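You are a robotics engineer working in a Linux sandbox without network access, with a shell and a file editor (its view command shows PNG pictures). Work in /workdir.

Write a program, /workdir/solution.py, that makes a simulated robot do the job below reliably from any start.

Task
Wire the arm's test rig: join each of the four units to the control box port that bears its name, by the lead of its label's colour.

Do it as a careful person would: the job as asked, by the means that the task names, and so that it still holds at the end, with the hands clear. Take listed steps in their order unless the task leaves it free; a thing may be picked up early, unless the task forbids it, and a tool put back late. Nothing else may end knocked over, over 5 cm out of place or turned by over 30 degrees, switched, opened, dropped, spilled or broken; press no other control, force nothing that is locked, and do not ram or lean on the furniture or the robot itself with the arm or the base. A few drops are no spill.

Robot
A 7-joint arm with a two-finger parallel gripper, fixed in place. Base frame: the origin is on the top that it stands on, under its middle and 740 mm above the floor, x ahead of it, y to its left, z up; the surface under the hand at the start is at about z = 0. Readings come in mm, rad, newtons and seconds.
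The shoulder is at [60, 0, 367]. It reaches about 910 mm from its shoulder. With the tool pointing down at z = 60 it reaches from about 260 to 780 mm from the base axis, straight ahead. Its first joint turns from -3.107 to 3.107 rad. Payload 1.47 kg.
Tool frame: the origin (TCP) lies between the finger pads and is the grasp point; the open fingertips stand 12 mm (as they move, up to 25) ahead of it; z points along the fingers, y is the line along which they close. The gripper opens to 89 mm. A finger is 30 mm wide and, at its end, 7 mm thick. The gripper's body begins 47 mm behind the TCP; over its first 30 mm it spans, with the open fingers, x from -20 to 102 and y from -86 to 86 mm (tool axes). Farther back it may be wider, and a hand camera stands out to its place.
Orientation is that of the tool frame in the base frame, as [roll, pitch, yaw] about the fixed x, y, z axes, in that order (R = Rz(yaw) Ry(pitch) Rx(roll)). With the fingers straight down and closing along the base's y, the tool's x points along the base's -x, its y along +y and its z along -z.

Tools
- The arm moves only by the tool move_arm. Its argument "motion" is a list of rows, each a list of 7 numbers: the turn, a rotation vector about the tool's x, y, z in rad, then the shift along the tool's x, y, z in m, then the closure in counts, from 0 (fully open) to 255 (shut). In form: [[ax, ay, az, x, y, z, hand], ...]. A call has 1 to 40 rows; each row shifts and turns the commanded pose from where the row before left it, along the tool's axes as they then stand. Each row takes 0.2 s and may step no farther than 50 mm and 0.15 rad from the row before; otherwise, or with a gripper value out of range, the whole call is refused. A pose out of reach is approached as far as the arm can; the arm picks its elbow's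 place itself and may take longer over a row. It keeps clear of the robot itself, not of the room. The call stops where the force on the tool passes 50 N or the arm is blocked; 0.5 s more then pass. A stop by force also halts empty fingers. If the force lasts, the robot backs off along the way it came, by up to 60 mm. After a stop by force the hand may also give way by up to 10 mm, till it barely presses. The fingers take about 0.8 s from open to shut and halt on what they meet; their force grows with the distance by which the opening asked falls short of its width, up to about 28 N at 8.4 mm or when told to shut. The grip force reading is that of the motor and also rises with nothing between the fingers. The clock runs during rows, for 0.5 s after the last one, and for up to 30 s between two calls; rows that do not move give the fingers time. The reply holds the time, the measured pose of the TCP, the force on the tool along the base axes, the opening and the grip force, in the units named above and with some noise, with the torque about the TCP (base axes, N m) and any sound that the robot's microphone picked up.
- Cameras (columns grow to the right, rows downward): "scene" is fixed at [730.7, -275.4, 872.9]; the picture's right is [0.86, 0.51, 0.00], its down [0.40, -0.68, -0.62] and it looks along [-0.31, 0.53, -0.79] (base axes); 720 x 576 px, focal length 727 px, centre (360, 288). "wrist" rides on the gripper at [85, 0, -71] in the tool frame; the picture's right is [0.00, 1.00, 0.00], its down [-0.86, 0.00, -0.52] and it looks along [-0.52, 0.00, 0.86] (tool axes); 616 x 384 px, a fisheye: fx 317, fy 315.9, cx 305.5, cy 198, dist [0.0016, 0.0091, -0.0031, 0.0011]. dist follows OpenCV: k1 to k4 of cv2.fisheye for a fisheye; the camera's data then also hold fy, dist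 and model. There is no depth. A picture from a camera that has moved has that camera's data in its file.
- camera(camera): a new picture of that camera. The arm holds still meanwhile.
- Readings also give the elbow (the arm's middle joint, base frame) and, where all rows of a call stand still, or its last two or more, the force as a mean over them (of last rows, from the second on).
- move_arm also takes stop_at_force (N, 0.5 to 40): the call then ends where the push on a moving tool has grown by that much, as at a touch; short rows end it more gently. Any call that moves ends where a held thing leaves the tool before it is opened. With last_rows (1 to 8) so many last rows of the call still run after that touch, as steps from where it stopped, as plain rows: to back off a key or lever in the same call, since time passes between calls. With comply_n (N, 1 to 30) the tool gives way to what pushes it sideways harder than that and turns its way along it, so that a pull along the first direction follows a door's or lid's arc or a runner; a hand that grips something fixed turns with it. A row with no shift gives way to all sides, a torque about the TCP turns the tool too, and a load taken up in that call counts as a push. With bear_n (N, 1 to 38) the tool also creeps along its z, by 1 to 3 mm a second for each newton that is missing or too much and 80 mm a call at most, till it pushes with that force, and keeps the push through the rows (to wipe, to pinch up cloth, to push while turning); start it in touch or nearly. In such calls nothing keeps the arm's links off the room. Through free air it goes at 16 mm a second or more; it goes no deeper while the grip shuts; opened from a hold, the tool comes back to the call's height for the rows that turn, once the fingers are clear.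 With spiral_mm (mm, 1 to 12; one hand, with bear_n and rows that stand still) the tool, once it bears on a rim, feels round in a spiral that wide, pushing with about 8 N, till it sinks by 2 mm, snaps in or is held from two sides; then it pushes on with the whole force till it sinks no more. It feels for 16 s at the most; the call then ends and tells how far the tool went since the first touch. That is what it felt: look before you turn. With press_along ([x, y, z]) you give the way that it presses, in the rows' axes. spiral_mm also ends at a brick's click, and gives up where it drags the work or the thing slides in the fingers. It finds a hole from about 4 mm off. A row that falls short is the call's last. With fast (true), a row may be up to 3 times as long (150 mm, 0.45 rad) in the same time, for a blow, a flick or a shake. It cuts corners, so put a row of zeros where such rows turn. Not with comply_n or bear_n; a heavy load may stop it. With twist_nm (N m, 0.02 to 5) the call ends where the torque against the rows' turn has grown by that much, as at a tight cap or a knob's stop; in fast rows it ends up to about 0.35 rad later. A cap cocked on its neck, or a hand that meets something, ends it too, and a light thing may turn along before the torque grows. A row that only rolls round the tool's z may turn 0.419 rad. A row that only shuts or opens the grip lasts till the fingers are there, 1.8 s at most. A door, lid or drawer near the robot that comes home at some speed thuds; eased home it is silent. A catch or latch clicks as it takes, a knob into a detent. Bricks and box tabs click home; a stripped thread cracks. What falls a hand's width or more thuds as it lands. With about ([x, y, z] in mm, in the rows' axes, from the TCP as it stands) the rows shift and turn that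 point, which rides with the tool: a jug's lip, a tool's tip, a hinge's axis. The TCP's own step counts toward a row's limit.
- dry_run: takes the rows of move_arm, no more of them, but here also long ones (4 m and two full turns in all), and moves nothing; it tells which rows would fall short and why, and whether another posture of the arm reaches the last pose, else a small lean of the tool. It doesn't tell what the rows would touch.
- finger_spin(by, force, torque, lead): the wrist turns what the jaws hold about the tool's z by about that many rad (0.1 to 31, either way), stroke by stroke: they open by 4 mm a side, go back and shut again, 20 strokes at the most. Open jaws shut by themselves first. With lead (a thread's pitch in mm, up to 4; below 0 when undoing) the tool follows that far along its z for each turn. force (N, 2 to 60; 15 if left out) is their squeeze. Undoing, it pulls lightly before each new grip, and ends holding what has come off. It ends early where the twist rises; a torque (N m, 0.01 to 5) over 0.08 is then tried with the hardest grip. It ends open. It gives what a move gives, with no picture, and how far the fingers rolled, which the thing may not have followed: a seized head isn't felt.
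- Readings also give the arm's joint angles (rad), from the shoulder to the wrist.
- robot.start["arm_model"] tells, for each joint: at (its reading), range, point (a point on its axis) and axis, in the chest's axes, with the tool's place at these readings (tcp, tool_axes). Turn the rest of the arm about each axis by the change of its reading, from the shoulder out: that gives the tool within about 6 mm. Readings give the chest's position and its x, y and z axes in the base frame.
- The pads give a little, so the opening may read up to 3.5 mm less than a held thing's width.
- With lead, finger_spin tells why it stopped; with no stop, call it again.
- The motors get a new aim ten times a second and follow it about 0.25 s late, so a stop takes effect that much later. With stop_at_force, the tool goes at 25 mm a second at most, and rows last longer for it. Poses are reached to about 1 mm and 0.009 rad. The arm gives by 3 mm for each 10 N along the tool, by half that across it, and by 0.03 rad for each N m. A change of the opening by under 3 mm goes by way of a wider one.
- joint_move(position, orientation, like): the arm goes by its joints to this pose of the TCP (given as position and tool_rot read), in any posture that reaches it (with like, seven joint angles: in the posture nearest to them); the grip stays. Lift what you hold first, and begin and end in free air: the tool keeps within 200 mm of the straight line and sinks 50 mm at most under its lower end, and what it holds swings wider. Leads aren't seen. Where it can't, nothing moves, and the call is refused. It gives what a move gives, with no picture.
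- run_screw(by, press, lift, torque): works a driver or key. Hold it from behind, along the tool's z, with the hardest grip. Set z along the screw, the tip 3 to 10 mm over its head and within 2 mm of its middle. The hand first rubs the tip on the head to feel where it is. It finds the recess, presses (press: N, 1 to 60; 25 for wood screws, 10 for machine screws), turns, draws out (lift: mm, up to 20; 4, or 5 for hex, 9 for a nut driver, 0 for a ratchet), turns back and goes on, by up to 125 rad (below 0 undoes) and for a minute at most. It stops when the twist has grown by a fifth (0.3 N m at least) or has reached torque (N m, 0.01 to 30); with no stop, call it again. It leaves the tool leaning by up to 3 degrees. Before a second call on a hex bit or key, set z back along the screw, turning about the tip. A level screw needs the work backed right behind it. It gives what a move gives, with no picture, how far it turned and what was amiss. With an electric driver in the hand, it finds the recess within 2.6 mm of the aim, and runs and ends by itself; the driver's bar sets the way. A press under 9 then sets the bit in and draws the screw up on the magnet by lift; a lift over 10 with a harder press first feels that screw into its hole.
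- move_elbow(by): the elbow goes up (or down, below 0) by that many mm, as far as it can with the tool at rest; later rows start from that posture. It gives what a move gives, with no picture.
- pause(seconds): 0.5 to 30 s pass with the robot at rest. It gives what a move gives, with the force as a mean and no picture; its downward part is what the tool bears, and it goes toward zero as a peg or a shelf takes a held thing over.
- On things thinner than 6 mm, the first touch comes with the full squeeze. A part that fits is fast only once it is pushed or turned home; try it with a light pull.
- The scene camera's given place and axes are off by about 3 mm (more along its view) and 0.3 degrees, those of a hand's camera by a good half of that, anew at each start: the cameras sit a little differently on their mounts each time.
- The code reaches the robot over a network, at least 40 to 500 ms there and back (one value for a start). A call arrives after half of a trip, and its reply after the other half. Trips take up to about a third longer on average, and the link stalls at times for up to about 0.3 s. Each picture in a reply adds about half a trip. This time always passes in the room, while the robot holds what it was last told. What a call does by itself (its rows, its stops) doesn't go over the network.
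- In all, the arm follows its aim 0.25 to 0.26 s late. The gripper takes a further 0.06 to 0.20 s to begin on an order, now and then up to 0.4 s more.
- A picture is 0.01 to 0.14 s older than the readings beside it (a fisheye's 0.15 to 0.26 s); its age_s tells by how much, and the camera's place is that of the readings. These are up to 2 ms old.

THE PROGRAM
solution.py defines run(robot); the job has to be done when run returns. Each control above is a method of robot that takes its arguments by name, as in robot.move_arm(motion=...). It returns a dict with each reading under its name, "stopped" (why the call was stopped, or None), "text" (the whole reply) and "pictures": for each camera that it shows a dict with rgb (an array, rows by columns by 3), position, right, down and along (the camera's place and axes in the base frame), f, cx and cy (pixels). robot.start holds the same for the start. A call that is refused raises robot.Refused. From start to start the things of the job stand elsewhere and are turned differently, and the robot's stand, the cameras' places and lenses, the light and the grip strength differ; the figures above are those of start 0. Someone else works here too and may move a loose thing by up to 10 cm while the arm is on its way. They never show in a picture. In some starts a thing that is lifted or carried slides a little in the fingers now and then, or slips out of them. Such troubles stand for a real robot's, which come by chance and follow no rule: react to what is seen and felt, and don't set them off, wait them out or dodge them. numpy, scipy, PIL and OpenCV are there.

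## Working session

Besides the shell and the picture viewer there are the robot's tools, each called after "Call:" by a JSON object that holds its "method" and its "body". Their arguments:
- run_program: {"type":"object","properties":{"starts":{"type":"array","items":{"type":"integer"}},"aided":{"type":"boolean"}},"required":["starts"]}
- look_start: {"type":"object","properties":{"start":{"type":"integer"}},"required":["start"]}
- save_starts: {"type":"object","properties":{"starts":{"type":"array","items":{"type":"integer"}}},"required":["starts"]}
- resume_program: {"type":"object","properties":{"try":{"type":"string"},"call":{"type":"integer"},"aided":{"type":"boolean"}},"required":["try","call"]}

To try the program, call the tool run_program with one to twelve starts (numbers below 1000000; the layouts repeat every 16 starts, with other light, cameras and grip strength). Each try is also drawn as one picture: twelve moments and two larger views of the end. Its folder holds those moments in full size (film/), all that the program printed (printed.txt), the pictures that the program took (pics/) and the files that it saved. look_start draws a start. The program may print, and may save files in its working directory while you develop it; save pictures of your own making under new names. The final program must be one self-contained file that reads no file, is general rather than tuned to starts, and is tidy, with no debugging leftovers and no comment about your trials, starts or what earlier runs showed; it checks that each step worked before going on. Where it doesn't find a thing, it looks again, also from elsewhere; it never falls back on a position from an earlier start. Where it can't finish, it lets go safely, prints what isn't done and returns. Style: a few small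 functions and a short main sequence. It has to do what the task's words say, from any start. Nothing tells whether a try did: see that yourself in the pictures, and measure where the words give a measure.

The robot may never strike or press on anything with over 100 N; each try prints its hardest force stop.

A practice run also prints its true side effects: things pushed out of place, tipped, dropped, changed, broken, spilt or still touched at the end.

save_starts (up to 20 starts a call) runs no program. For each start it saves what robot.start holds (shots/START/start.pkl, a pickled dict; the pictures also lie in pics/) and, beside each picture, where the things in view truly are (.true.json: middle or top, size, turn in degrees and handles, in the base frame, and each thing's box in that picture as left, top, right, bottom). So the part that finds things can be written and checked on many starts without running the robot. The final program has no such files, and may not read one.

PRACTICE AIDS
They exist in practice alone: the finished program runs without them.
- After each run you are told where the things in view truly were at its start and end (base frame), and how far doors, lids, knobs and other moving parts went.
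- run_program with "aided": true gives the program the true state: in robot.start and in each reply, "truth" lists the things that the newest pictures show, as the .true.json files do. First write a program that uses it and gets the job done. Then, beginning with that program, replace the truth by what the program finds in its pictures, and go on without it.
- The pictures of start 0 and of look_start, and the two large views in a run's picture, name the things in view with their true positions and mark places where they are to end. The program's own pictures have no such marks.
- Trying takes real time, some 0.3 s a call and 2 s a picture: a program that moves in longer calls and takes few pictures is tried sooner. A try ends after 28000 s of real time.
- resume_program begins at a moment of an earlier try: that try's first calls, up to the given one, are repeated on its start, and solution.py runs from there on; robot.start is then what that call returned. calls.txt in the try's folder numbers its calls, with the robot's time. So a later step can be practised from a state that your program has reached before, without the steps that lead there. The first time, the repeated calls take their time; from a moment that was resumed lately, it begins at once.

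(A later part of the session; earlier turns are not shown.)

Call:
{"method": "run_program", "body": {"starts": [9,10,11,13,14,15]}}

```text
start 9: the program ran to its end; ended at 639 s after 311 calls; force stops 0; side effects: none; picture: runs/016_start9/film.png
truly, at the start (base frame, mm): red lead middle [168.0, -387.0, 3.0]; red plug middle [282.0, -348.0, 8.0], turned -93.0 degrees; red plug middle [278.0, -438.0, 8.0], turned -93.0 degrees; blue lead middle [170.0, -194.0, 3.0]; blue plug middle [287.0, -219.0, 8.0], turned -124.0 degrees; blue plug middle [236.0, -293.0, 8.0], turned -124.0 degrees; yellow lead middle [78.0, -576.0, 3.0]; yellow plug middle [192.0, -619.0, 8.0], turned -89.0 degrees; yellow plug middle [190.0, -529.0, 8.0], turned -89.0 degrees; green lead middle [143.0, -541.0, 4.0]; green plug middle [260.0, -569.0, 8.0], turned -82.0 degrees; green plug middle [247.0, -480.0, 8.0], turned -82.0 degrees
truly, at the end (base frame, mm): red lead middle [223.0, -312.0, 28.0]; red plug middle [322.0, -195.0, 45.0], turned -90.0 degrees; red plug middle [322.0, -428.0, 45.0], turned -90.0 degrees; blue lead middle [213.0, -336.0, 22.0]; blue plug middle [321.0, -285.0, 45.0], turned -90.0 degrees; blue plug middle [321.0, -384.0, 45.0], turned -90.0 degrees; yellow lead middle [223.0, -581.0, 23.0]; yellow plug middle [323.0, -615.0, 45.0], turned -90.0 degrees; yellow plug middle [323.0, -516.0, 45.0], turned -90.0 degrees; green lead middle [226.0, -588.0, 21.0]; green plug middle [322.0, -705.0, 45.0], turned -90.0 degrees; green plug middle [322.0, -472.0, 45.0], turned -90.0 degrees
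02 -1.41 -1.04] 533.5 [-1.466, 0.525, -0.01, 1.943, 0.281, 0.433, 2.491] [82.1, -190.0, 594.1]
      fit yellow [ 134.   -606.84] -59.1 [(0.86, 4), (0.76, 0)]
      look [ 0.72 -1.35 -1.21] 539.2 [-1.52, 0.696, 0.059, 1.923, 0.3, 0.278, 2.41] [75.1, -227.0, 558.6]
      fit yellow [ 133.81 -606.87] -58.0 [(0.85, 4), (0.79, 0)]
   crowding 0 [0, 0, 0]
   stopped stopped in row 8: the force on the tool changed by as much as was asked; the commanded pose now lies on the ro [ 127.82 -596.35   27.09] [0.0, 0.2, 0.0]
   down [ 0.08  0.8  -0.6 ] [0.0, 0.2, 0.0]
   shut 16.1 27.7 [-0.3, 0.6, 1.6]
      look [ 0.65 -1.22 -1.27] 563.0 [-1.503, 0.967, 0.286, 1.447, 0.059, 0.681, 1.754] [92.2, -269.7, 491.2]
      held 0.83 [ 0.81 -0.81] -0.4 [-12.08   0.    19.69]
   aim [-18.35   0.2    1.54]
   stopped stopped in row 16: the force on the tool changed by as much as was asked; the commanded pose now lies on the r [ 308.95 -616.32   64.93] [-1.0, 0.7, -0.5]
   pushed 17 -0.0 snap [ 0.05 -0.    0.24] [-1.0, 0.7, -0.5] 16.1 576.5 roll 0.002 0.0
      look [ 0.67 -1.62 -1.29] 581.1 [-1.503, 0.859, 0.267, 1.47, 0.094, 0.768, 1.744] [93.3, -251.6, 516.2]
      seat yellow 1.5 0.83
      look [ 0.85 -1.42 -1.42] 587.7 [-1.585, 0.981, 0.323, 1.236, 0.169, 0.892, 1.628] [73.8, -274.6, 488.1]
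      seat green 2.0 0.74
      seat yellow 1.5 0.76
      look [ 0.85 -1.44 -1.44] 593.2 [-1.756, 0.529, 0.496, 2.087, 0.314, 0.503, 1.539] [49.4, -188.1, 596.8]
      seat yellow 3.0 0.8
   stopped stopped in row 8: the force on the tool changed by as much as was asked; the commanded pose now lies on the ro [ 307.15 -517.44   65.86] [-0.5, -0.1, 0.8]
   pushed 17 2.4 None [-2.36 -0.01  0.67] [-0.5, -0.1, 0.8] 15.9 610.6 roll 0.002 0.0
   stopped stopped in row 10: the force on the tool changed by as much as was asked; the commanded pose now lies on the r [ 307.25 -517.44   65.86] [-0.3, 0.1, 0.3]
   pushed 27 2.3 None [-2.26 -0.01  0.67] [-0.3, 0.1, 0.3] 15.9 613.5 roll 0.005 0.0
      look [ 0.89 -1.46 -1.03] 618.8 [-1.524, 0.588, 0.3, 1.962, 0.211, 0.541, 1.689] [83.7, -204.4, 582.6]
      seat yellow 1.0 0.83
      seat green 1.0 0.77
      look [ 0.91 -1.31 -1.38] 626.0 [-1.784, 0.323, 0.586, 2.403, 0.55, 0.382, 1.401] [58.7, -135.5, 630.9]
      seat red 1.0 0.78
      seat blue 0.5 0.8
      look [ 0.96 -1.51 -1.48] 631.8 [-1.826, -0.14, 0.937, 2.845, 1.339, 0.433, 1.005] [99.3, -1.1, 662.6]
      seat blue 1.5 0.74
      seat red 2.5 0.76
All four leads are plugged in.
END 638.5

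start 10: the program ran to its end; ended at 765 s after 438 calls; force stops 0; side effects: none; picture: runs/016_start10/film.png
truly, at the start (base frame, mm): red lead middle [475.0, 84.0, 5.0]; red plug middle [433.0, 197.0, 8.0], turned -3.0 degrees; red plug middle [523.0, 195.0, 8.0], turned -1.0 degrees; blue lead middle [235.0, 153.0, 3.0]; blue plug middle [206.0, 269.0, 8.0], turned -8.0 degrees; blue plug middle [296.0, 255.0, 8.0], turned -8.0 degrees; yellow lead middle [607.0, 124.0, 4.0]; yellow plug middle [709.0, 190.0, 8.0], turned -35.0 degrees; yellow plug middle [635.0, 242.0, 8.0], turned -35.0 degrees; green lead middle [552.0, 163.0, 4.0]; green plug middle [581.0, 280.0, 8.0], turned 7.0 degrees; green plug middle [492.0, 268.0, 8.0], turned 7.0 degrees
truly, at the end (base frame, mm): red lead middle [318.0, 227.0, 24.0]; red plug middle [195.0, 322.0, 45.0], turned 1.0 degrees; red plug middle [428.0, 322.0, 45.0], turned 0.0 degrees; blue lead middle [318.0, 218.0, 21.0]; blue plug middle [285.0, 321.0, 45.0], turned 0.0 degrees; blue plug middle [384.0, 320.0, 45.0], turned 1.0 degrees; yellow lead middle [569.0, 213.0, 23.0]; yellow plug middle [615.0, 323.0, 45.0], turned 0.0 degrees; yellow plug middle [516.0, 323.0, 45.0], turned 1.0 degrees; green lead middle [589.0, 226.0, 22.0]; green plug middle [705.0, 322.0, 45.0], turned 0.0 degrees; green plug middle [472.0, 322.0, 45.0], turned 0.0 degrees
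truly, parts that move: left wardrobe door turns from 0 (shut) to 100 (open) degrees: 0 at the start, 0 to 0 on the way, 0 at the end
hold 7
      look [ 1.65 -0.02 -0.63] 676.9 [0.0, 0.696, 0.122, 1.789, -0.674, 0.147, 0.665] [286.5, 5.4, 558.6]
      fit yellow [750.78 105.44] 0.6 [(0.81, 4), (0.66, 0)]
      look [ 1.62  0.01 -0.84] 681.4 [0.154, 0.866, -0.075, 1.738, -0.703, 0.005, 0.817] [315.4, 36.4, 515.0]
      fit yellow [750.44 105.06] 1.1 [(0.86, 4), (0.69, 0)]
   crowding 0 [0, 0, 0]
   stopped stopped in row 8: the force on the tool changed by as much as was asked; the commanded pose now lies on the ro [732.42 104.81  28.66] [0.1, -0.2, 0.3]
   down [-0.14  0.1  -0.06] [0.1, -0.2, 0.3]
   shut 16.0 28.1 [-0.6, -0.9, 0.7]
      look [ 1.14  0.19 -0.87] 703.9 [-0.515, 1.306, 1.026, 1.679, -0.819, 0.611, -0.916] [332.0, -101.5, 416.5]
      held 0.85 [0. 0.] 0.0 [-18.31   0.    21.26]
   aim [-18.5   -0.1    0.47]
   stopped stopped in row 15: the force on the tool changed by as much as was asked; the commanded pose now lies on the r [616.44 301.59  66.63] [0.1, -1.6, 0.3]
   pushed 17 0.7 snap [-0.7  -0.21  0.37] [0.1, -1.6, 0.3] 16.0 712.2 roll 0.001 0.0
      look [ 1.32  0.21 -1.07] 715.7 [-0.579, 1.206, 1.089, 1.738, -0.761, 0.656, -0.915] [322.0, -114.8, 448.8]
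      seat yellow -3.0 0.79
      look [ 1.1   0.06 -1.13] 727.4 [-0.077, 0.873, 0.517, 1.532, 0.0, 0.702, 1.826] [315.8, 8.6, 518.3]
      seat green 1.5 0.72
      seat yellow 2.0 0.76
      look [ 1.21 -0.05 -1.34] 732.2 [-0.264, 0.511, 0.712, 2.262, 0.148, 0.335, 1.794] [242.1, -13.3, 603.1]
      seat yellow 3.0 0.77
   stopped stopped in row 6: the force on the tool changed by as much as was asked; the commanded pose now lies on the ro [517.31 306.45  67.36] [-0.5, -1.4, 0.2]
   pushed 17 2.7 None [-2.66 -0.22  2.17] [-0.5, -1.4, 0.2] 16.2 742.2 roll 0.002 0.0
   stopped stopped in row 9: the force on the tool changed by as much as was asked; the commanded pose now lies on the ro [517.31 306.65  66.96] [-1.2, -0.6, -0.1]
   pushed 27 2.5 None [-2.46 -0.22  1.77] [-1.2, -0.6, -0.1] 16.2 744.6 roll 0.005 0.0
      look [ 1.25  0.48 -1.35] 748.4 [0.016, 0.541, 0.478, 2.115, 0.045, 0.415, 1.944] [250.1, 26.8, 593.7]
      seat yellow 2.0 0.8
      seat green 0.5 0.76
      look [ 1.36 -0.03 -1.03] 754.0 [-0.38, 0.335, 0.932, 2.543, 0.37, 0.213, 1.716] [193.7, -6.6, 631.7]
      seat red 2.5 0.77
      seat blue 1.5 0.8
      look [ 1.25 -0.12 -1.18] 758.9 [0.012, -0.131, 1.051, 2.85, 1.588, 0.298, 1.117] [47.7, 43.4, 661.7]
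      seat blue 1.5 0.74
      seat red 1.5 0.72
All four leads are plugged in.
END 764.5

start 11: the program ran to its end; ended at 835 s after 529 calls; force stops 0; side effects: none; picture: runs/016_start11/film.png
truly, at the start (base frame, mm): red lead middle [426.0, -6.0, 3.0]; red plug middle [355.0, 92.0, 8.0], turned 14.0 degrees; red plug middle [442.0, 114.0, 8.0], turned 14.0 degrees; blue lead middle [239.0, -45.0, 3.0]; blue plug middle [178.0, 58.0, 8.0], turned 9.0 degrees; blue plug middle [267.0, 72.0, 8.0], turned 9.0 degrees; yellow lead middle [642.0, 34.0, 3.0]; yellow plug middle [716.0, 131.0, 8.0], turned -15.0 degrees; yellow plug middle [629.0, 154.0, 8.0], turned -16.0 degrees; green lead middle [584.0, 68.0, 4.0]; green plug middle [574.0, 188.0, 8.0], turned 25.0 degrees; green plug middle [495.0, 150.0, 8.0], turned 26.0 degrees
truly, at the end (base frame, mm): red lead middle [312.0, 126.0, 22.0]; red plug middle [195.0, 222.0, 45.0], turned 0.0 degrees; red plug middle [428.0, 222.0, 45.0], turned 0.0 degrees; blue lead middle [318.0, 118.0, 21.0]; blue plug middle [285.0, 221.0, 45.0], turned 0.0 degrees; blue plug middle [385.0, 220.0, 45.0], turned 3.0 degrees; yellow lead middle [568.0, 114.0, 23.0]; yellow plug middle [615.0, 223.0, 45.0], turned 0.0 degrees; yellow plug middle [516.0, 223.0, 45.0], turned 0.0 degrees; green lead middle [588.0, 126.0, 21.0]; green plug middle [705.0, 222.0, 45.0], turned 0.0 degrees; green plug middle [472.0, 222.0, 45.0], turned 0.0 degrees
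truly, parts that move: left wardrobe door turns from 0 (shut) to 100 (open) degrees: 0 at the start, 0 to 0 on the way, 0 at the end
.077, 0.747, 0.101, 1.606, 0.471, 0.789, 1.388] [297.0, 22.9, 546.9]
      seat green 1.0 0.72
      seat yellow 1.5 0.76
      look [ 0.31  1.31 -1.37] 770.9 [0.051, 0.307, 0.213, 2.33, 0.702, 0.515, 1.204] [199.0, 17.1, 628.1]
      seat yellow 2.0 0.79
      seat green 1.0 0.78
      look [ 0.55  1.21 -1.25] 774.8 [0.056, 0.11, 0.288, 2.604, 0.895, 0.449, 1.093] [140.7, 17.9, 652.6]
      seat red 2.0 0.76
      seat blue 0.5 0.68
   SHORT [259.75 164.41 129.35] [240.93 165.77 130.04] [0.237, -0.295, 0.433, 3.032, 1.326, 0.449, 0.997]
Setback: the hand's way was blocked.
      look [ 0.33  1.21 -1.35] 784.0 [0.045, 0.735, 0.155, 1.634, 0.429, 0.764, 1.419] [295.3, 19.0, 552.2]
      seat green 1.0 0.72
      seat yellow 1.5 0.78
      look [ 0.42  1.45 -1.17] 788.4 [-0.019, 0.325, 0.271, 2.32, 0.665, 0.51, 1.215] [199.6, 8.6, 628.8]
      seat yellow 1.5 0.79
      seat green 0.0 0.76
      look [ 0.4   1.06 -1.17] 792.4 [-0.01, 0.112, 0.361, 2.604, 0.871, 0.442, 1.115] [142.7, 19.8, 651.0]
      seat red 1.5 0.77
      seat blue 1.5 0.67
   SHORT [262.6  166.96 129.73] [240.93 165.77 130.04] [0.176, -0.291, 0.503, 3.019, 1.353, 0.456, 0.986]
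Setback: the hand's way was blocked.
      look [ 0.21  1.15 -1.53] 801.5 [0.01, 0.744, 0.185, 1.627, 0.401, 0.757, 1.426] [297.3, 11.6, 547.6]
      seat green 2.0 0.72
      seat yellow 2.0 0.77
      look [ 0.37  1.08 -1.19] 805.7 [-0.086, 0.325, 0.342, 2.323, 0.614, 0.499, 1.264] [200.5, 6.5, 629.6]
      seat yellow 2.0 0.79
      seat green 0.5 0.78
      look [ 0.46  1.18 -1.24] 809.5 [-0.099, 0.112, 0.443, 2.613, 0.867, 0.433, 1.117] [142.5, 16.6, 652.2]
      seat red 1.5 0.77
      seat blue 0.5 0.67
   SHORT [264.26 166.48 128.06] [240.93 165.77 130.04] [0.093, -0.286, 0.579, 3.011, 1.375, 0.475, 0.953]
Setback: the hand's way was blocked.
      look [ 0.47  1.75 -1.14] 818.8 [0.033, 0.731, 0.159, 1.642, 0.431, 0.761, 1.405] [289.8, 13.5, 548.9]
      seat green 0.5 0.7
      seat yellow 1.5 0.77
      look [ 0.28  1.07 -1.41] 823.1 [-0.009, 0.318, 0.271, 2.32, 0.654, 0.511, 1.241] [198.3, 14.0, 630.0]
      seat yellow 2.0 0.79
      seat green 1.5 0.78
      look [ 0.39  1.28 -1.03] 826.9 [-0.014, 0.127, 0.365, 2.597, 0.894, 0.433, 1.093] [146.0, 18.0, 650.8]
      seat red 1.5 0.77
      seat blue 0.5 0.68
      look [ 0.51  0.98 -0.89] 830.9 [0.386, -0.321, 0.325, 3.063, 1.311, 0.412, 1.047] [16.9, -2.5, 659.6]
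      seat blue 0.0 0.77
      seat red 1.5 0.76
All four leads are plugged in.
END 835.5

start 13: the program ran to its end; ended at 502 s after 280 calls; force stops 0; side effects: none; picture: runs/016_start13/film.png
truly, at the start (base frame, mm): red lead middle [343.0, 103.0, 3.0]; red plug middle [323.0, 223.0, 8.0], turned -13.0 degrees; red plug middle [411.0, 203.0, 8.0], turned -13.0 degrees; blue lead middle [251.0, 146.0, 3.0]; blue plug middle [191.0, 223.0, 8.0], turned 35.0 degrees; blue plug middle [265.0, 274.0, 8.0], turned 35.0 degrees; yellow lead middle [737.0, 150.0, 3.0]; yellow plug middle [784.0, 262.0, 8.0], turned -1.0 degrees; yellow plug middle [694.0, 264.0, 8.0], turned -1.0 degrees; green lead middle [482.0, 171.0, 3.0]; green plug middle [509.0, 289.0, 8.0], turned 9.0 degrees; green plug middle [420.0, 275.0, 8.0], turned 9.0 degrees
truly, at the end (base frame, mm): red lead middle [311.0, 225.0, 24.0]; red plug middle [195.0, 322.0, 45.0], turned 0.0 degrees; red plug middle [428.0, 322.0, 45.0], turned 0.0 degrees; blue lead middle [304.0, 221.0, 23.0]; blue plug middle [285.0, 321.0, 45.0], turned 0.0 degrees; blue plug middle [384.0, 321.0, 45.0], turned 0.0 degrees; yellow lead middle [564.0, 213.0, 23.0]; yellow plug middle [615.0, 323.0, 45.0], turned 0.0 degrees; yellow plug middle [516.0, 323.0, 45.0], turned 0.0 degrees; green lead middle [588.0, 226.0, 22.0]; green plug middle [705.0, 322.0, 45.0], turned 0.0 degrees; green plug middle [472.0, 322.0, 45.0], turned 0.0 degrees
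truly, parts that move: left wardrobe door turns from 0 (shut) to 100 (open) degrees: 0 at the start, 0 to 0 on the way, 0 at the end
4]
   stopped stopped in row 16: the force on the tool changed by as much as was asked; the commanded pose now lies on the r [514.57 309.52  65.03] [-0.1, -1.7, -0.2]
   pushed 17 -0.3 snap [0.28 0.08 0.24] [-0.1, -1.7, -0.2] 16.0 423.5 roll 0.006 0.0
      look [-0.97 -0.26 -1.32] 427.2 [0.504, 0.494, -0.003, 2.082, 0.553, 0.49, 1.597] [222.3, 89.6, 598.7]
      seat yellow 1.0 0.82
      look [-1.63 -0.32 -0.95] 434.0 [0.253, -0.162, -0.232, 2.449, 0.298, 0.869, 1.401] [63.9, -10.9, 664.8]
      fit yellow [770.17 262.67] 38.9 [(0.75, 1), (0.74, 4)]
step 434.0 yellow [770.17 262.67] 39 -165 0 0.74
   dry every row is in reach
   hold 0
      look [-1.42 -0.07 -1.42] 440.8 [0.476, 1.023, -0.251, 1.093, 0.417, 0.806, 2.58] [312.7, 116.1, 478.1]
      fit yellow [769.64 262.07] 37.1 [(0.85, 4), (0.76, 0)]
      look [-1.13 -0.24 -1.1 ] 445.5 [0.466, 1.168, -0.237, 1.045, 0.44, 0.712, 2.59] [326.0, 120.0, 436.9]
      fit yellow [769.89 261.62] 36.6 [(0.85, 4), (0.8, 0)]
   crowding 0 [0, 0, 0]
   stopped stopped in row 8: the force on the tool changed by as much as was asked; the commanded pose now lies on the ro [761.07 255.06  27.3 ] [-0.5, -0.3, 1.0]
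   down [ 0.38  0.27 -0.4 ] [-0.5, -0.3, 1.0]
   shut 15.9 27.7 [-0.9, -0.4, 1.1]
      look [-1.27 -0.41 -0.78] 465.2 [0.37, 0.841, 0.065, 1.642, 0.386, 0.578, 1.667] [296.2, 95.1, 521.1]
      held 0.81 [0.8 0. ] 0.0 [-10.93   0.    19.9 ]
   aim [-17.91   0.43   0.42]
   stopped stopped in row 16: the force on the tool changed by as much as was asked; the commanded pose now lies on the r [613.73 309.09  65.12] [0.5, -0.7, -2.5]
   pushed 17 0.7 snap [-0.71 -0.06  0.22] [0.5, -0.7, -2.5] 15.9 472.9 roll 0.006 0.0
      look [-1.36 -0.18 -1.2 ] 476.6 [0.372, 0.719, 0.042, 1.682, 0.379, 0.663, 1.682] [275.2, 87.0, 555.3]
      seat yellow 1.5 0.82
      look [-1.21 -0.32 -0.75] 481.9 [0.241, 0.799, 0.103, 1.52, 0.454, 0.756, 1.56] [297.6, 62.6, 534.5]
      seat green 1.0 0.73
      seat yellow 1.5 0.78
      look [-1.91 -0.16 -1.06] 486.8 [0.239, 0.401, 0.237, 2.217, 0.672, 0.44, 1.417] [215.3, 50.7, 615.8]
      seat yellow 2.0 0.78
      seat green 0.0 0.78
      look [-1.5  -0.11 -1.24] 491.1 [0.248, 0.225, 0.356, 2.487, 0.871, 0.333, 1.342] [164.4, 47.1, 643.9]
      seat red 1.5 0.78
      seat blue 0.5 0.82
      look [-1.49 -0.19 -0.94] 495.8 [0.431, -0.07, 0.634, 2.838, 1.566, 0.229, 1.119] [69.6, 35.7, 659.7]
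      seat blue 1.0 0.76
      seat red 1.5 0.75
All four leads are plugged in.
END 501.4

start 14: the program ran to its end; ended at 559 s after 297 calls; force stops 0; side effects: none; picture: runs/016_start14/film.png
truly, at the start (base frame, mm): red lead middle [382.0, -70.0, 3.0]; red plug middle [404.0, 49.0, 8.0], turned -32.0 degrees; red plug middle [480.0, 1.0, 8.0], turned -32.0 degrees; blue lead middle [255.0, -68.0, 4.0]; blue plug middle [323.0, 31.0, 8.0], turned -56.0 degrees; blue plug middle [372.0, -44.0, 8.0], turned -57.0 degrees; yellow lead middle [486.0, -373.0, 3.0]; yellow plug middle [597.0, -324.0, 8.0], turned -44.0 degrees; yellow plug middle [533.0, -261.0, 8.0], turned -44.0 degrees; green lead middle [455.0, -184.0, 3.0]; green plug middle [575.0, -199.0, 8.0], turned -75.0 degrees; green plug middle [552.0, -112.0, 8.0], turned -75.0 degrees
truly, at the end (base frame, mm): red lead middle [379.0, 11.0, 21.0]; red plug middle [366.0, 161.0, 45.0], turned -45.0 degrees; red plug middle [530.0, -4.0, 45.0], turned -47.0 degrees; blue lead middle [389.0, -16.0, 23.0]; blue plug middle [428.0, 96.0, 45.0], turned -45.0 degrees; blue plug middle [498.0, 26.0, 45.0], turned -45.0 degrees; yellow lead middle [550.0, -177.0, 23.0]; yellow plug middle [663.0, -136.0, 45.0], turned -45.0 degrees; yellow plug middle [593.0, -66.0, 45.0], turned -45.0 degrees; green lead middle [591.0, -131.0, 56.0]; green plug middle [727.0, -200.0, 45.0], turned -45.0 degrees; green plug middle [562.0, -35.0, 45.0], turned -45.0 degrees
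 4.9, 661.1]
      fit yellow [ 600.47 -316.71] -20.9 [(0.75, 4), (0.73, 1)]
step 475.5 yellow [ 600.47 -316.71] -21 -165 0 0.75
   dry every row is in reach
   hold 0
      look [-1.44  0.18 -1.3 ] 482.6 [-0.281, 0.585, -0.265, 1.876, 0.424, 0.442, 2.66] [254.7, -70.6, 580.6]
      fit yellow [ 600. -316.] -20.9 [(0.86, 4), (0.76, 0)]
      look [-1.53  0.19 -1.31] 487.5 [-0.36, 0.733, -0.159, 1.874, 0.478, 0.286, 2.601] [280.1, -90.9, 550.0]
      fit yellow [ 599.66 -315.98] -22.0 [(0.86, 4), (0.8, 0)]
   crowding 0 [0, 0, 0]
   stopped stopped in row 8: the force on the tool changed by as much as was asked; the commanded pose now lies on the ro [ 589.77 -311.61   27.19] [0.7, -0.4, -0.6]
   down [ 0.74  0.08 -0.5 ] [0.7, -0.4, -0.6]
   shut 16.0 25.8 [-0.6, 0.2, 0.5]
      look [-1.67  0.2  -1.58] 509.6 [-0.476, 0.777, 0.176, 1.787, 0.274, 0.48, 1.759] [279.2, -103.2, 540.0]
      held 0.82 [-0.81  0.  ] 0.0 [-10.71   0.    19.79]
   aim [-18.27  -0.21   0.73]
   stopped stopped in row 10: the force on the tool changed by as much as was asked; the commanded pose now lies on the r [ 644.03 -157.5    64.42] [-0.6, -1.4, 0.5]
   pushed 17 14.5 None [-14.53  -2.26  -0.37] [-0.6, -1.4, 0.5] 16.0 514.5 roll 0.003 0.0
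      look [-1.81  0.24 -1.45] 517.3 [-0.482, 0.775, 0.176, 1.787, 0.286, 0.485, 1.747] [280.5, -103.3, 539.1]
      held 0.82 [-0.81  0.81] 0.4 [-10.71   0.    19.79]
   aim [-17.43  -0.15   2.17]
   stopped stopped in row 16: the force on the tool changed by as much as was asked; the commanded pose now lies on the r [ 651.59 -145.06   64.65] [-0.1, -0.2, -1.5]
   pushed 17 0.4 snap [-0.38  1.19 -0.13] [-0.1, -0.2, -1.5] 16.0 527.1 roll 0.001 0.0
      look [-1.63  0.06 -1.44] 531.3 [-0.487, 0.646, 0.159, 1.827, 0.304, 0.574, 1.747] [256.5, -92.9, 568.2]
      seat yellow 1.5 0.8
      look [-1.78  0.04 -1.28] 537.5 [-0.614, 0.737, 0.222, 1.66, 0.384, 0.665, 1.602] [257.0, -125.5, 549.7]
      seat green 0.5 0.7
      seat yellow 2.0 0.75
      look [-1.27  0.25 -1.53] 542.6 [-0.675, 0.346, 0.424, 2.335, 0.623, 0.354, 1.494] [185.6, -73.3, 624.0]
      seat yellow 2.0 0.72
      seat green 0.5 0.78
      look [-1.57  0.02 -1.29] 547.6 [-0.709, 0.187, 0.6, 2.574, 0.93, 0.265, 1.34] [153.3, -41.6, 648.2]
      seat red 1.5 0.74
      seat blue 1.0 0.79
      look [-1.14  0.03 -1.34] 552.7 [-0.475, -0.152, 0.88, 2.873, 1.623, 0.26, 1.204] [68.7, 40.8, 663.2]
      seat blue 0.5 0.76
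      seat red 1.0 0.75
All four leads are plugged in.
END 558.7

start 15: the program ran to its end; ended at 405 s after 245 calls; force stops 0; side effects: none; picture: runs/016_start15/film.png
truly, at the start (base frame, mm): red lead middle [435.0, 139.0, 3.0]; red plug middle [336.0, 208.0, 8.0], turned 34.0 degrees; red plug middle [411.0, 259.0, 8.0], turned 34.0 degrees; blue lead middle [283.0, 116.0, 3.0]; blue plug middle [192.0, 193.0, 8.0], turned 28.0 degrees; blue plug middle [271.0, 235.0, 8.0], turned 28.0 degrees; yellow lead middle [702.0, 136.0, 3.0]; yellow plug middle [741.0, 250.0, 8.0], turned 3.0 degrees; yellow plug middle [651.0, 246.0, 8.0], turned 3.0 degrees; green lead middle [528.0, 163.0, 5.0]; green plug middle [598.0, 261.0, 8.0], turned -15.0 degrees; green plug middle [510.0, 284.0, 8.0], turned -14.0 degrees
truly, at the end (base frame, mm): red lead middle [311.0, 225.0, 24.0]; red plug middle [195.0, 322.0, 45.0], turned 0.0 degrees; red plug middle [428.0, 322.0, 45.0], turned 0.0 degrees; blue lead middle [337.0, 213.0, 22.0]; blue plug middle [285.0, 321.0, 45.0], turned 0.0 degrees; blue plug middle [384.0, 321.0, 45.0], turned 0.0 degrees; yellow lead middle [564.0, 213.0, 22.0]; yellow plug middle [615.0, 323.0, 45.0], turned 0.0 degrees; yellow plug middle [516.0, 323.0, 45.0], turned 0.0 degrees; green lead middle [587.0, 225.0, 24.0]; green plug middle [705.0, 322.0, 45.0], turned 0.0 degrees; green plug middle [472.0, 322.0, 45.0], turned 0.0 degrees
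topped stopped in row 16: the force on the tool changed by as much as was asked; the commanded pose now lies on the r [517.44 307.18  64.49] [-0.1, -1.1, 0.7]
   pushed 17 0.8 snap [-0.81  0.46 -0.16] [-0.1, -1.1, 0.7] 16.3 335.5 roll 0.002 0.0
      look [ 1.37 -0.28 -1.7 ] 339.3 [0.499, 0.489, 0.0, 2.089, 0.548, 0.487, 1.599] [223.2, 89.7, 602.4]
      seat yellow 2.0 0.83
      look [ 1.34 -0.51 -1.28] 345.8 [0.248, -0.154, -0.227, 2.442, 0.297, 0.864, 1.403] [68.4, -8.2, 666.8]
      fit yellow [736.76 251.85] 44.3 [(0.76, 1), (0.77, 4)]
step 345.8 yellow [736.76 251.85] 44 -165 0 0.77
   dry every row is in reach
   hold 0
      look [ 1.66 -0.45 -1.44] 351.6 [0.482, 0.876, -0.22, 1.344, 0.433, 0.717, 2.431] [294.1, 110.5, 515.4]
      fit yellow [736.63 252.14] 46.6 [(0.86, 4), (0.76, 0)]
      look [ 1.23 -0.81 -1.31] 356.2 [0.449, 1.018, -0.168, 1.312, 0.468, 0.611, 2.349] [311.0, 112.9, 477.3]
      fit yellow [736.63 251.9 ] 46.3 [(0.86, 4), (0.8, 0)]
   crowding 0 [0, 0, 0]
   stopped stopped in row 8: the force on the tool changed by as much as was asked; the commanded pose now lies on the ro [729.03 242.99  26.99] [-0.8, 0.1, 1.1]
   down [ 0.32 -0.63 -0.7 ] [-0.8, 0.1, 1.1]
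   shut 16.0 28.1 [-0.3, -0.6, 0.2]
      look [ 1.32 -0.74 -1.23] 373.8 [0.377, 0.841, 0.052, 1.637, 0.387, 0.588, 1.658] [295.7, 96.4, 526.6]
      held 0.84 [ 0.   -0.82] -0.4 [-11.69  -0.    19.59]
   aim [-17.84  -0.25   0.68]
   stopped stopped in row 16: the force on the tool changed by as much as was asked; the commanded pose now lies on the r [616.62 308.16  65.07] [-0.5, -0.7, -0.4]
   pushed 17 0.0 snap [-0.04  0.26  0.48] [-0.5, -0.7, -0.4] 16.0 378.8 roll 0.006 0.0
      look [ 1.49 -0.55 -1.41] 382.8 [0.379, 0.724, 0.033, 1.679, 0.384, 0.663, 1.676] [276.1, 88.2, 552.2]
      seat yellow 1.0 0.83
      look [ 1.48 -0.23 -1.51] 387.5 [0.248, 0.803, 0.093, 1.51, 0.459, 0.759, 1.559] [296.5, 65.1, 532.7]
      seat green 1.5 0.73
      seat yellow 1.5 0.77
      look [ 1.64 -0.48 -1.33] 391.9 [0.248, 0.394, 0.225, 2.224, 0.679, 0.442, 1.41] [212.7, 50.2, 618.0]
      seat yellow 2.0 0.79
      seat green 1.0 0.75
      look [ 1.29 -0.46 -1.68] 396.0 [0.253, 0.227, 0.351, 2.484, 0.897, 0.337, 1.316] [164.2, 44.1, 640.7]
      seat red 1.0 0.78
      seat blue 1.0 0.82
      look [ 1.28 -0.45 -1.33] 400.3 [0.442, -0.087, 0.621, 2.847, 1.548, 0.237, 1.141] [61.9, 34.2, 664.7]
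      seat blue 0.5 0.75
      seat red 1.5 0.76
All four leads are plugged in.
END 405.4
```

```bash
cd /workdir; cat > ls.sh <<'E'
#!/bin/bash
grep -v "      fit\|      look\|   stopped stopped in row [0-9]*: the force on the tool changed\|dry every\|   down\|crowding 0 \|   aim\|^holes\|^tints\|^unfolded\|   hold 0\|pushed 17 -\?[01]\.[0-9] snap\|seat [a-z]* -\?[012]\.[05] 0\.[6-9]\|held 0\.[6-9][0-9]* \[[^]]*\] -\?0\.[0-9]\|shut 1[56]\.[0-9] " runs/$1/printed.txt | cut -c1-${2:-190}
E
chmod +x ls.sh; for s in 9 10 11 13 14 15; do echo "== $s"; ./ls.sh 016_start$s 170; done
```

```text
== 9
fit [-0.87  1.02  0.26 -0.15  0.41  0.35] rms 0.17 [ 334.9 -451.5    0. ] 0.0 [[-0.1, -254.7], [0.0, -164.8], [0.0, -66.0], [0.0, -22.0], [0.1, 22.0], [-0.0, 65.9], [-0.0
step 41.4 red [ 281.   -349.11] 1 255 0 0.7
step 96.4 red [ 280.45 -433.88] -39 22 0 0.71
step 148.2 green [ 258.53 -571.75] 5 -255 0 0.63
   pushed 17 4.0 None [-3.98 -0.38  0.68] [0.3, -0.8, 0.6] 16.3 190.7 roll -0.065 -0.07
   pushed 27 0.7 snap [-0.68 -0.28  0.38] [-0.3, -2.7, -2.9] 16.3 194.4 roll -0.065 -0.07
step 208.6 green [ 248.48 -486.03] 23 -22 0 0.63
step 263.6 blue [ 236.23 -294.78] -35 66 0 0.7
step 323.7 blue [ 291.86 -224.37] 21 165 0 0.67
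step 374.0 yellow [ 189.15 -532.  ] 1 -66 0 0.79
   crowding 33 [8, 16, 23]
   plans 28 1018
   tow yellow 67 [ 140.54 -532.25    4.5 ] -3 [ 114.58 -574.99    4.5 ] 37
   shut 3.1 28.1 [0.1, 0.1, -1.2]
step 420.8 yellow [ 153.96 -544.91] 36 -66 1 0.79
step 478.6 yellow [ 207.78 -632.07] -42 -165 0 0.78
   crowding 19 [0, 2, 8]
   plans 28 654
   tow yellow 64 [ 132.91 -571.81    4.5 ] -36 [  46.59 -622.31    4.5 ] 3
   shut 3.2 27.6 [0.1, 0.4, 0.9]
Setback: the yellow cable could not be drawn.
step 525.7 yellow [ 133.79 -607.02] -61 -165 1 0.79
      seat yellow 3.0 0.8
   pushed 17 2.4 None [-2.36 -0.01  0.67] [-0.5, -0.1, 0.8] 15.9 610.6 roll 0.002 0.0
   pushed 27 2.3 None [-2.26 -0.01  0.67] [-0.3, 0.1, 0.3] 15.9 613.5 roll 0.005 0.0
All four leads are plugged in.
END 638.5
== 10
fit [-0.28  0.29 -5.62 -1.84 -0.9   0.8 ] rms 0.13 [451.3 334.5   0. ] 90.03 [[0.0, -255.0], [-0.0, -164.9], [0.0, -65.8], [-0.0, -21.8], [0.0, 22.2], [-0.0, 66.2], [-0.0
step 61.7 red [433.15 194.78] 90 255 0 0.75
step 116.8 red [515.27 196.41] 47 22 0 0.74
   crowding 28 [2, 8, 17]
   plans 28 804
   tow red 64 [430.34 159.49   4.5 ] 6 [390.19  96.14   4.5 ] 42
   shut 3.3 28.1 [0.9, 0.8, 0.6]
step 159.3 red [475.31 141.35] 8 22 1 0.74
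   hold 4
   crowding 18 [0, 1, 7]
   plans 28 730
   tow red 66 [410.82 129.39   4.5 ] 19 [382.74  59.84   4.5 ] 49
   shut 3.2 27.5 [-0.1, 0.2, -0.5]
step 206.6 red [426.45 108.61] 17 22 2 0.77
   hold 4
      held 0.78 [0.   4.11] 4.1 [-10.74  -0.    20.21]
   pushed 17 14.1 None [-14.1   -0.71   1.69] [-0.1, -1.1, 1.8] 16.0 248.9 roll 0.0 -0.0
      held 0.8 [0.   4.11] 4.1 [-10.74  -0.    20.21]
   pushed 17 2.8 snap [-2.81 -0.66  3.02] [-1.4, -2.7, 1.9] 16.0 255.8 roll -0.003 -0.0
step 271.6 green [583.95 278.68] 89 -255 0 0.61
step 321.8 green [449.86 246.18] 141 -22 0 0.64
   crowding 6 [0, 1, 3]
step 366.6 blue [296.26 254.98] 84 66 0 0.66
step 409.8 blue [208.77 268.44] 107 165 0 0.65
   crowding 449 [130, 314, 449]
   plans 28 403
   tow blue 58 [265.31 156.17   4.5 ] 133 [378.18  57.38   4.5 ] 132
   shut 3.1 27.7 [1.2, 0.2, 1.0]
Setback: the blue cable could not be drawn.
step 448.8 blue [314.73 178.77] 144 165 1 0.67
   crowding 46 [15, 16, 16]
   plans 16 476
   tow blue 66 [376.25 128.63   4.5 ] 126 [400.55  84.93   4.5 ] 131
   shut 3.2 27.8 [-0.9, -0.6, 0.3]
step 487.6 blue [338.59 147.25] 163 165 2 0.68
step 533.5 yellow [709.09 219.46] 29 -66 0 0.68
   plans 28 1295
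   tow yellow 56 [572.58 101.66   4.5 ] 109 [636.97  -5.48   4.5 ] 75
   shut 3.2 27.8 [-0.6, -0.3, -0.3]
step 573.2 yellow [665.1  196.67] 69 -66 1 0.68
   crowding 252 [163, 185, 217]
   plans 22 901
   tow yellow 67 [635.07 123.72   4.5 ] 59 [645.29  74.77   4.5 ] 83
   shut 3.1 27.7 [-0.1, 0.7, -0.9]
step 613.8 yellow [655.32 153.43] 82 -66 2 0.76
step 667.7 yellow [749.49 104.92] 3 -165 0 0.72
   hold 7
      seat yellow -3.0 0.79
      seat yellow 3.0 0.77
   pushed 17 2.7 None [-2.66 -0.22  2.17] [-0.5, -1.4, 0.2] 16.2 742.2 roll 0.002 0.0
   pushed 27 2.5 None [-2.46 -0.22  1.77] [-1.2, -0.6, -0.1] 16.2 744.6 roll 0.005 0.0
All four leads are plugged in.
END 764.5
== 11
fit [ 1.19  1.3  -0.54 -1.66  1.97  0.37] rms 0.18 [451.  235.7   0. ] 89.99 [[0.1, -255.1], [0.0, -165.0], [-0.1, -65.9], [-0.0, -21.9], [-0.1, 22.1], [-0.0, 66.1], [-0.
step 59.4 red [356.38  91.07] 106 255 0 0.78
   pushed 17 5.2 None [-5.18  0.09  0.22] [1.0, 3.0, -9.3] 16.1 98.3 roll 0.067 0.07
   pushed 27 -1.0 snap [ 1.02  0.39 -0.38] [0.3, -1.9, 0.7] 16.1 101.5 roll 0.066 0.07
step 115.1 red [434.76 120.38] 32 22 0 0.75
step 157.2 green [577.78 187.74] 109 -255 0 0.65
step 204.9 green [498.31 150.87] 117 -22 0 0.67
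step 246.0 blue [280.06  79.88] 95 66 0 0.63
   crowding 87 [30, 41, 63]
   plans 28 624
   tow blue 62 [282.12  31.63   4.5 ] 94 [355.57 -36.22   4.5 ] 131
   shut 3.5 28.5 [0.1, 0.7, 0.2]
step 281.5 blue [355.88  12.5 ] 89 66 1 0.77
step 330.8 blue [185.79  62.03] 154 165 0 0.71
   SHORT [195.81  57.77 140.28] [195.38  56.4   77.69] [-0.065, -0.672, 0.38, 3.157, 0.517, 0.923, 0.291]
Setback: the hand's way was blocked.
step 345.9 blue [185.66  62.69] 151 165 1 0.71
   SHORT [196.41  57.32 138.07] [195.2   56.29  77.69] [-0.068, -0.663, 0.386, 3.163, 0.527, 0.906, 0.307]
Setback: the hand's way was blocked.
step 360.6 blue [186.07  61.2 ] 154 165 2 0.72
   SHORT [196.75  55.21 135.44] [195.15  56.19  77.69] [-0.068, -0.628, 0.375, 3.157, 0.51, 0.883, 0.276]
Setback: the hand's way was blocked.
step 375.9 blue [186.25  61.26] 146 165 3 0.65
   SHORT [196.24  56.01 152.47] [195.33  56.45  77.69] [-0.129, -0.777, 0.389, 3.161, 0.545, 1.023, 0.358]
Setback: the hand's way was blocked.
step 391.2 yellow [719.21 128.3 ] 75 -165 0 0.68
   plans 28 1153
   tow yellow 67 [700.64  50.57   4.5 ] 81 [741.76  22.12   4.5 ] 105
   shut 3.3 27.7 [-0.6, 0.0, -0.7]
step 427.2 yellow [706.16 144.67] 45 -66 0 0.73
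   crowding 18 [0, 0, 0]
   plans 28 1270
   tow yellow 59 [604.77  29.79   4.5 ] 92 [589.48 -94.27   4.5 ] 67
   shut 3.0 28.0 [-0.3, -0.5, 0.0]
step 465.1 yellow [653.53  51.22] 67 -66 1 0.8
step 516.5 yellow [693.78   2.63] 11 -165 1 0.76
step 563.5 blue [186.15  61.73] 153 165 4 0.7
   plans 28 461
   tow blue 54 [300.59   5.83   4.5 ] 168 [445.76 -31.91   4.5 ] 162
   shut 3.3 28.3 [0.5, 0.6, 0.3]
step 596.5 blue [327.54  31.72] 164 165 5 0.72
   SHORT [254.98 164.61 128.16] [240.93 165.77 130.04] [0.302, -0.3, 0.386, 3.046, 1.339, 0.431, 0.993]
Setback: the hand's way was blocked.
   SHORT [255.28 164.81 128.16] [255.28 164.81 173.16] [0.3, -0.297, 0.384, 3.044, 1.333, 0.433, 0.993]
   SHORT [255.57 165.5  129.9 ] [240.93 165.77 130.04] [0.305, -0.311, 0.384, 3.047, 1.33, 0.435, 1.014]
Setback: the hand's way was blocked.
   SHORT [256.07 165.7  130.  ] [256.07 165.7  175.  ] [0.304, -0.309, 0.382, 3.046, 1.326, 0.436, 1.014]
   SHORT [257.09 163.95 129.63] [240.93 165.77 130.04] [0.255, -0.311, 0.426, 3.044, 1.333, 0.447, 0.998]
Setback: the hand's way was blocked.
   SHORT [259.71 166.23 130.49] [240.93 165.77 130.04] [0.197, -0.307, 0.476, 3.03, 1.333, 0.466, 1.002]
Setback: the hand's way was blocked.
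   SHORT [262.21 165.42 128.05] [240.93 165.77 130.04] [0.162, -0.286, 0.51, 3.019, 1.358, 0.457, 0.972]
Setback: the hand's way was blocked.
   SHORT [261.39 165.83 129.71] [240.93 165.77 130.04] [0.164, -0.297, 0.506, 3.021, 1.339, 0.468, 0.993]
Setback: the hand's way was blocked.
   SHORT [258.51 164.36 126.26] [240.93 165.77 130.04] [0.23, -0.279, 0.452, 3.028, 1.36, 0.435, 0.967]
Setback: the hand's way was blocked.
   SHORT [259.75 164.41 129.35] [240.93 165.77 130.04] [0.237, -0.295, 0.433, 3.032, 1.326, 0.449, 0.997]
Setback: the hand's way was blocked.
   SHORT [262.6  166.96 129.73] [240.93 165.77 130.04] [0.176, -0.291, 0.503, 3.019, 1.353, 0.456, 0.986]
Setback: the hand's way was blocked.
   SHORT [264.26 166.48 128.06] [240.93 165.77 130.04] [0.093, -0.286, 0.579, 3.011, 1.375, 0.475, 0.953]
Setback: the hand's way was blocked.
All four leads are plugged in.
END 835.5
== 13
fit [ 0.18 -0.1  -3.07 -0.37 -1.39  0.46] rms 0.14 [448.6 334.8   0. ] 89.99 [[0.0, -255.0], [-0.0, -165.0], [-0.0, -66.0], [0.0, -21.9], [0.1, 22.1], [-0.0, 66.2], [-0.0
step 36.6 red [321.25 221.45] 79 255 0 0.76
step 84.7 red [406.95 204.36] 59 22 0 0.76
   crowding 4 [0, 0, 0]
   pushed 17 2.2 snap [-2.16 -0.03 -0.02] [-0.9, -1.4, -0.2] 15.9 116.3 roll 0.003 0.0
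step 126.9 green [509.26 288.25] 95 -255 0 0.67
step 176.1 green [432.6  275.77] 144 -22 0 0.67
   crowding 58 [27, 37, 49]
   plans 28 776
   tow green 65 [483.73 238.14   4.5 ] 138 [537.56 153.87   4.5 ] 127
   shut 3.7 27.5 [-0.2, 0.0, -0.3]
step 215.0 green [495.19 204.33] 144 -22 1 0.7
step 260.5 blue [265.61 274.12] 121 66 0 0.71
step 306.0 blue [192.   226.62] 138 165 0 0.66
step 349.1 yellow [693.36 261.5 ] 88 -66 0 0.62
   crowding 214 [112, 155, 191]
   plans 28 903
   tow yellow 64 [689.32 196.68   4.5 ] 81 [715.92 126.55   4.5 ] 104
   shut 3.6 27.6 [0.2, 0.5, -0.6]
step 385.8 yellow [698.95 190.48] 101 -66 1 0.76
step 434.0 yellow [770.17 262.67] 39 -165 0 0.74
All four leads are plugged in.
END 501.4
== 14
fit [-0.59  0.43 -1.23 -2.83  1.75 -0.68] rms 0.11 [553.6 -11.5   0. ] 45.01 [[0.0, -255.0], [-0.1, -164.9], [-0.0, -65.9], [0.0, -21.8], [0.1, 22.2], [-0.0, 66.2], [-0.0
step 39.1 red [402.07  46.61] 61 255 0 0.71
step 89.8 red [478.41   3.48] 29 22 0 0.73
   pushed 17 13.2 None [-13.21  -1.75  -0.45] [-0.7, -1.7, 0.1] 15.8 128.6 roll -0.002 0.0
step 155.8 green [ 571.67 -199.75] 15 -255 0 0.75
step 210.0 green [ 558.3  -115.65] 66 -22 0 0.66
step 258.7 blue [394.67 -22.94] 46 66 0 0.74
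   crowding 3 [0, 0, 1]
step 308.1 blue [324.3   30.19] 34 165 0 0.7
   crowding 105 [40, 58, 80]
   plans 28 386
   tow blue 62 [277.59 -11.68   4.5 ] 58 [ 322.35 -128.39    4.5 ] 100
   shut 3.6 26.0 [-0.1, 0.0, -1.2]
step 360.4 blue [302.79 -61.7 ] 117 165 1 0.7
      held 0.64 [-2.42 -2.42] -1.2 [-11.92  -0.    19.39]
step 417.9 yellow [ 541.18 -247.96] 47 -66 0 0.78
   crowding 7 [4, 5, 6]
step 475.5 yellow [ 600.47 -316.71] -21 -165 0 0.75
   pushed 17 14.5 None [-14.53  -2.26  -0.37] [-0.6, -1.4, 0.5] 16.0 514.5 roll 0.003 0.0
All four leads are plugged in.
END 558.7
== 15
fit [ 0.61  1.15  0.47 -1.99  0.62  1.56] rms 0.11 [452. 334.   0.] 89.97 [[0.0, -255.0], [-0.0, -164.9], [-0.0, -65.9], [-0.0, -21.9], [0.1, 22.1], [0.0, 66.1], [-0.0, 1
step 35.3 red [340.2  205.79] 123 255 0 0.74
step 80.8 red [403.65 263.55] 57 22 0 0.74
step 120.8 green [600.26 258.33] 71 -255 0 0.7
step 165.5 green [518.9  283.98] 113 -22 0 0.64
step 209.1 blue [273.76 233.75] 120 66 0 0.73
step 252.4 blue [195.8  194.78] 137 165 0 0.75
step 296.8 yellow [653.67 242.09] 91 -66 0 0.75
step 345.8 yellow [736.76 251.85] 44 -165 0 0.77
All four leads are plugged in.
END 405.4
```

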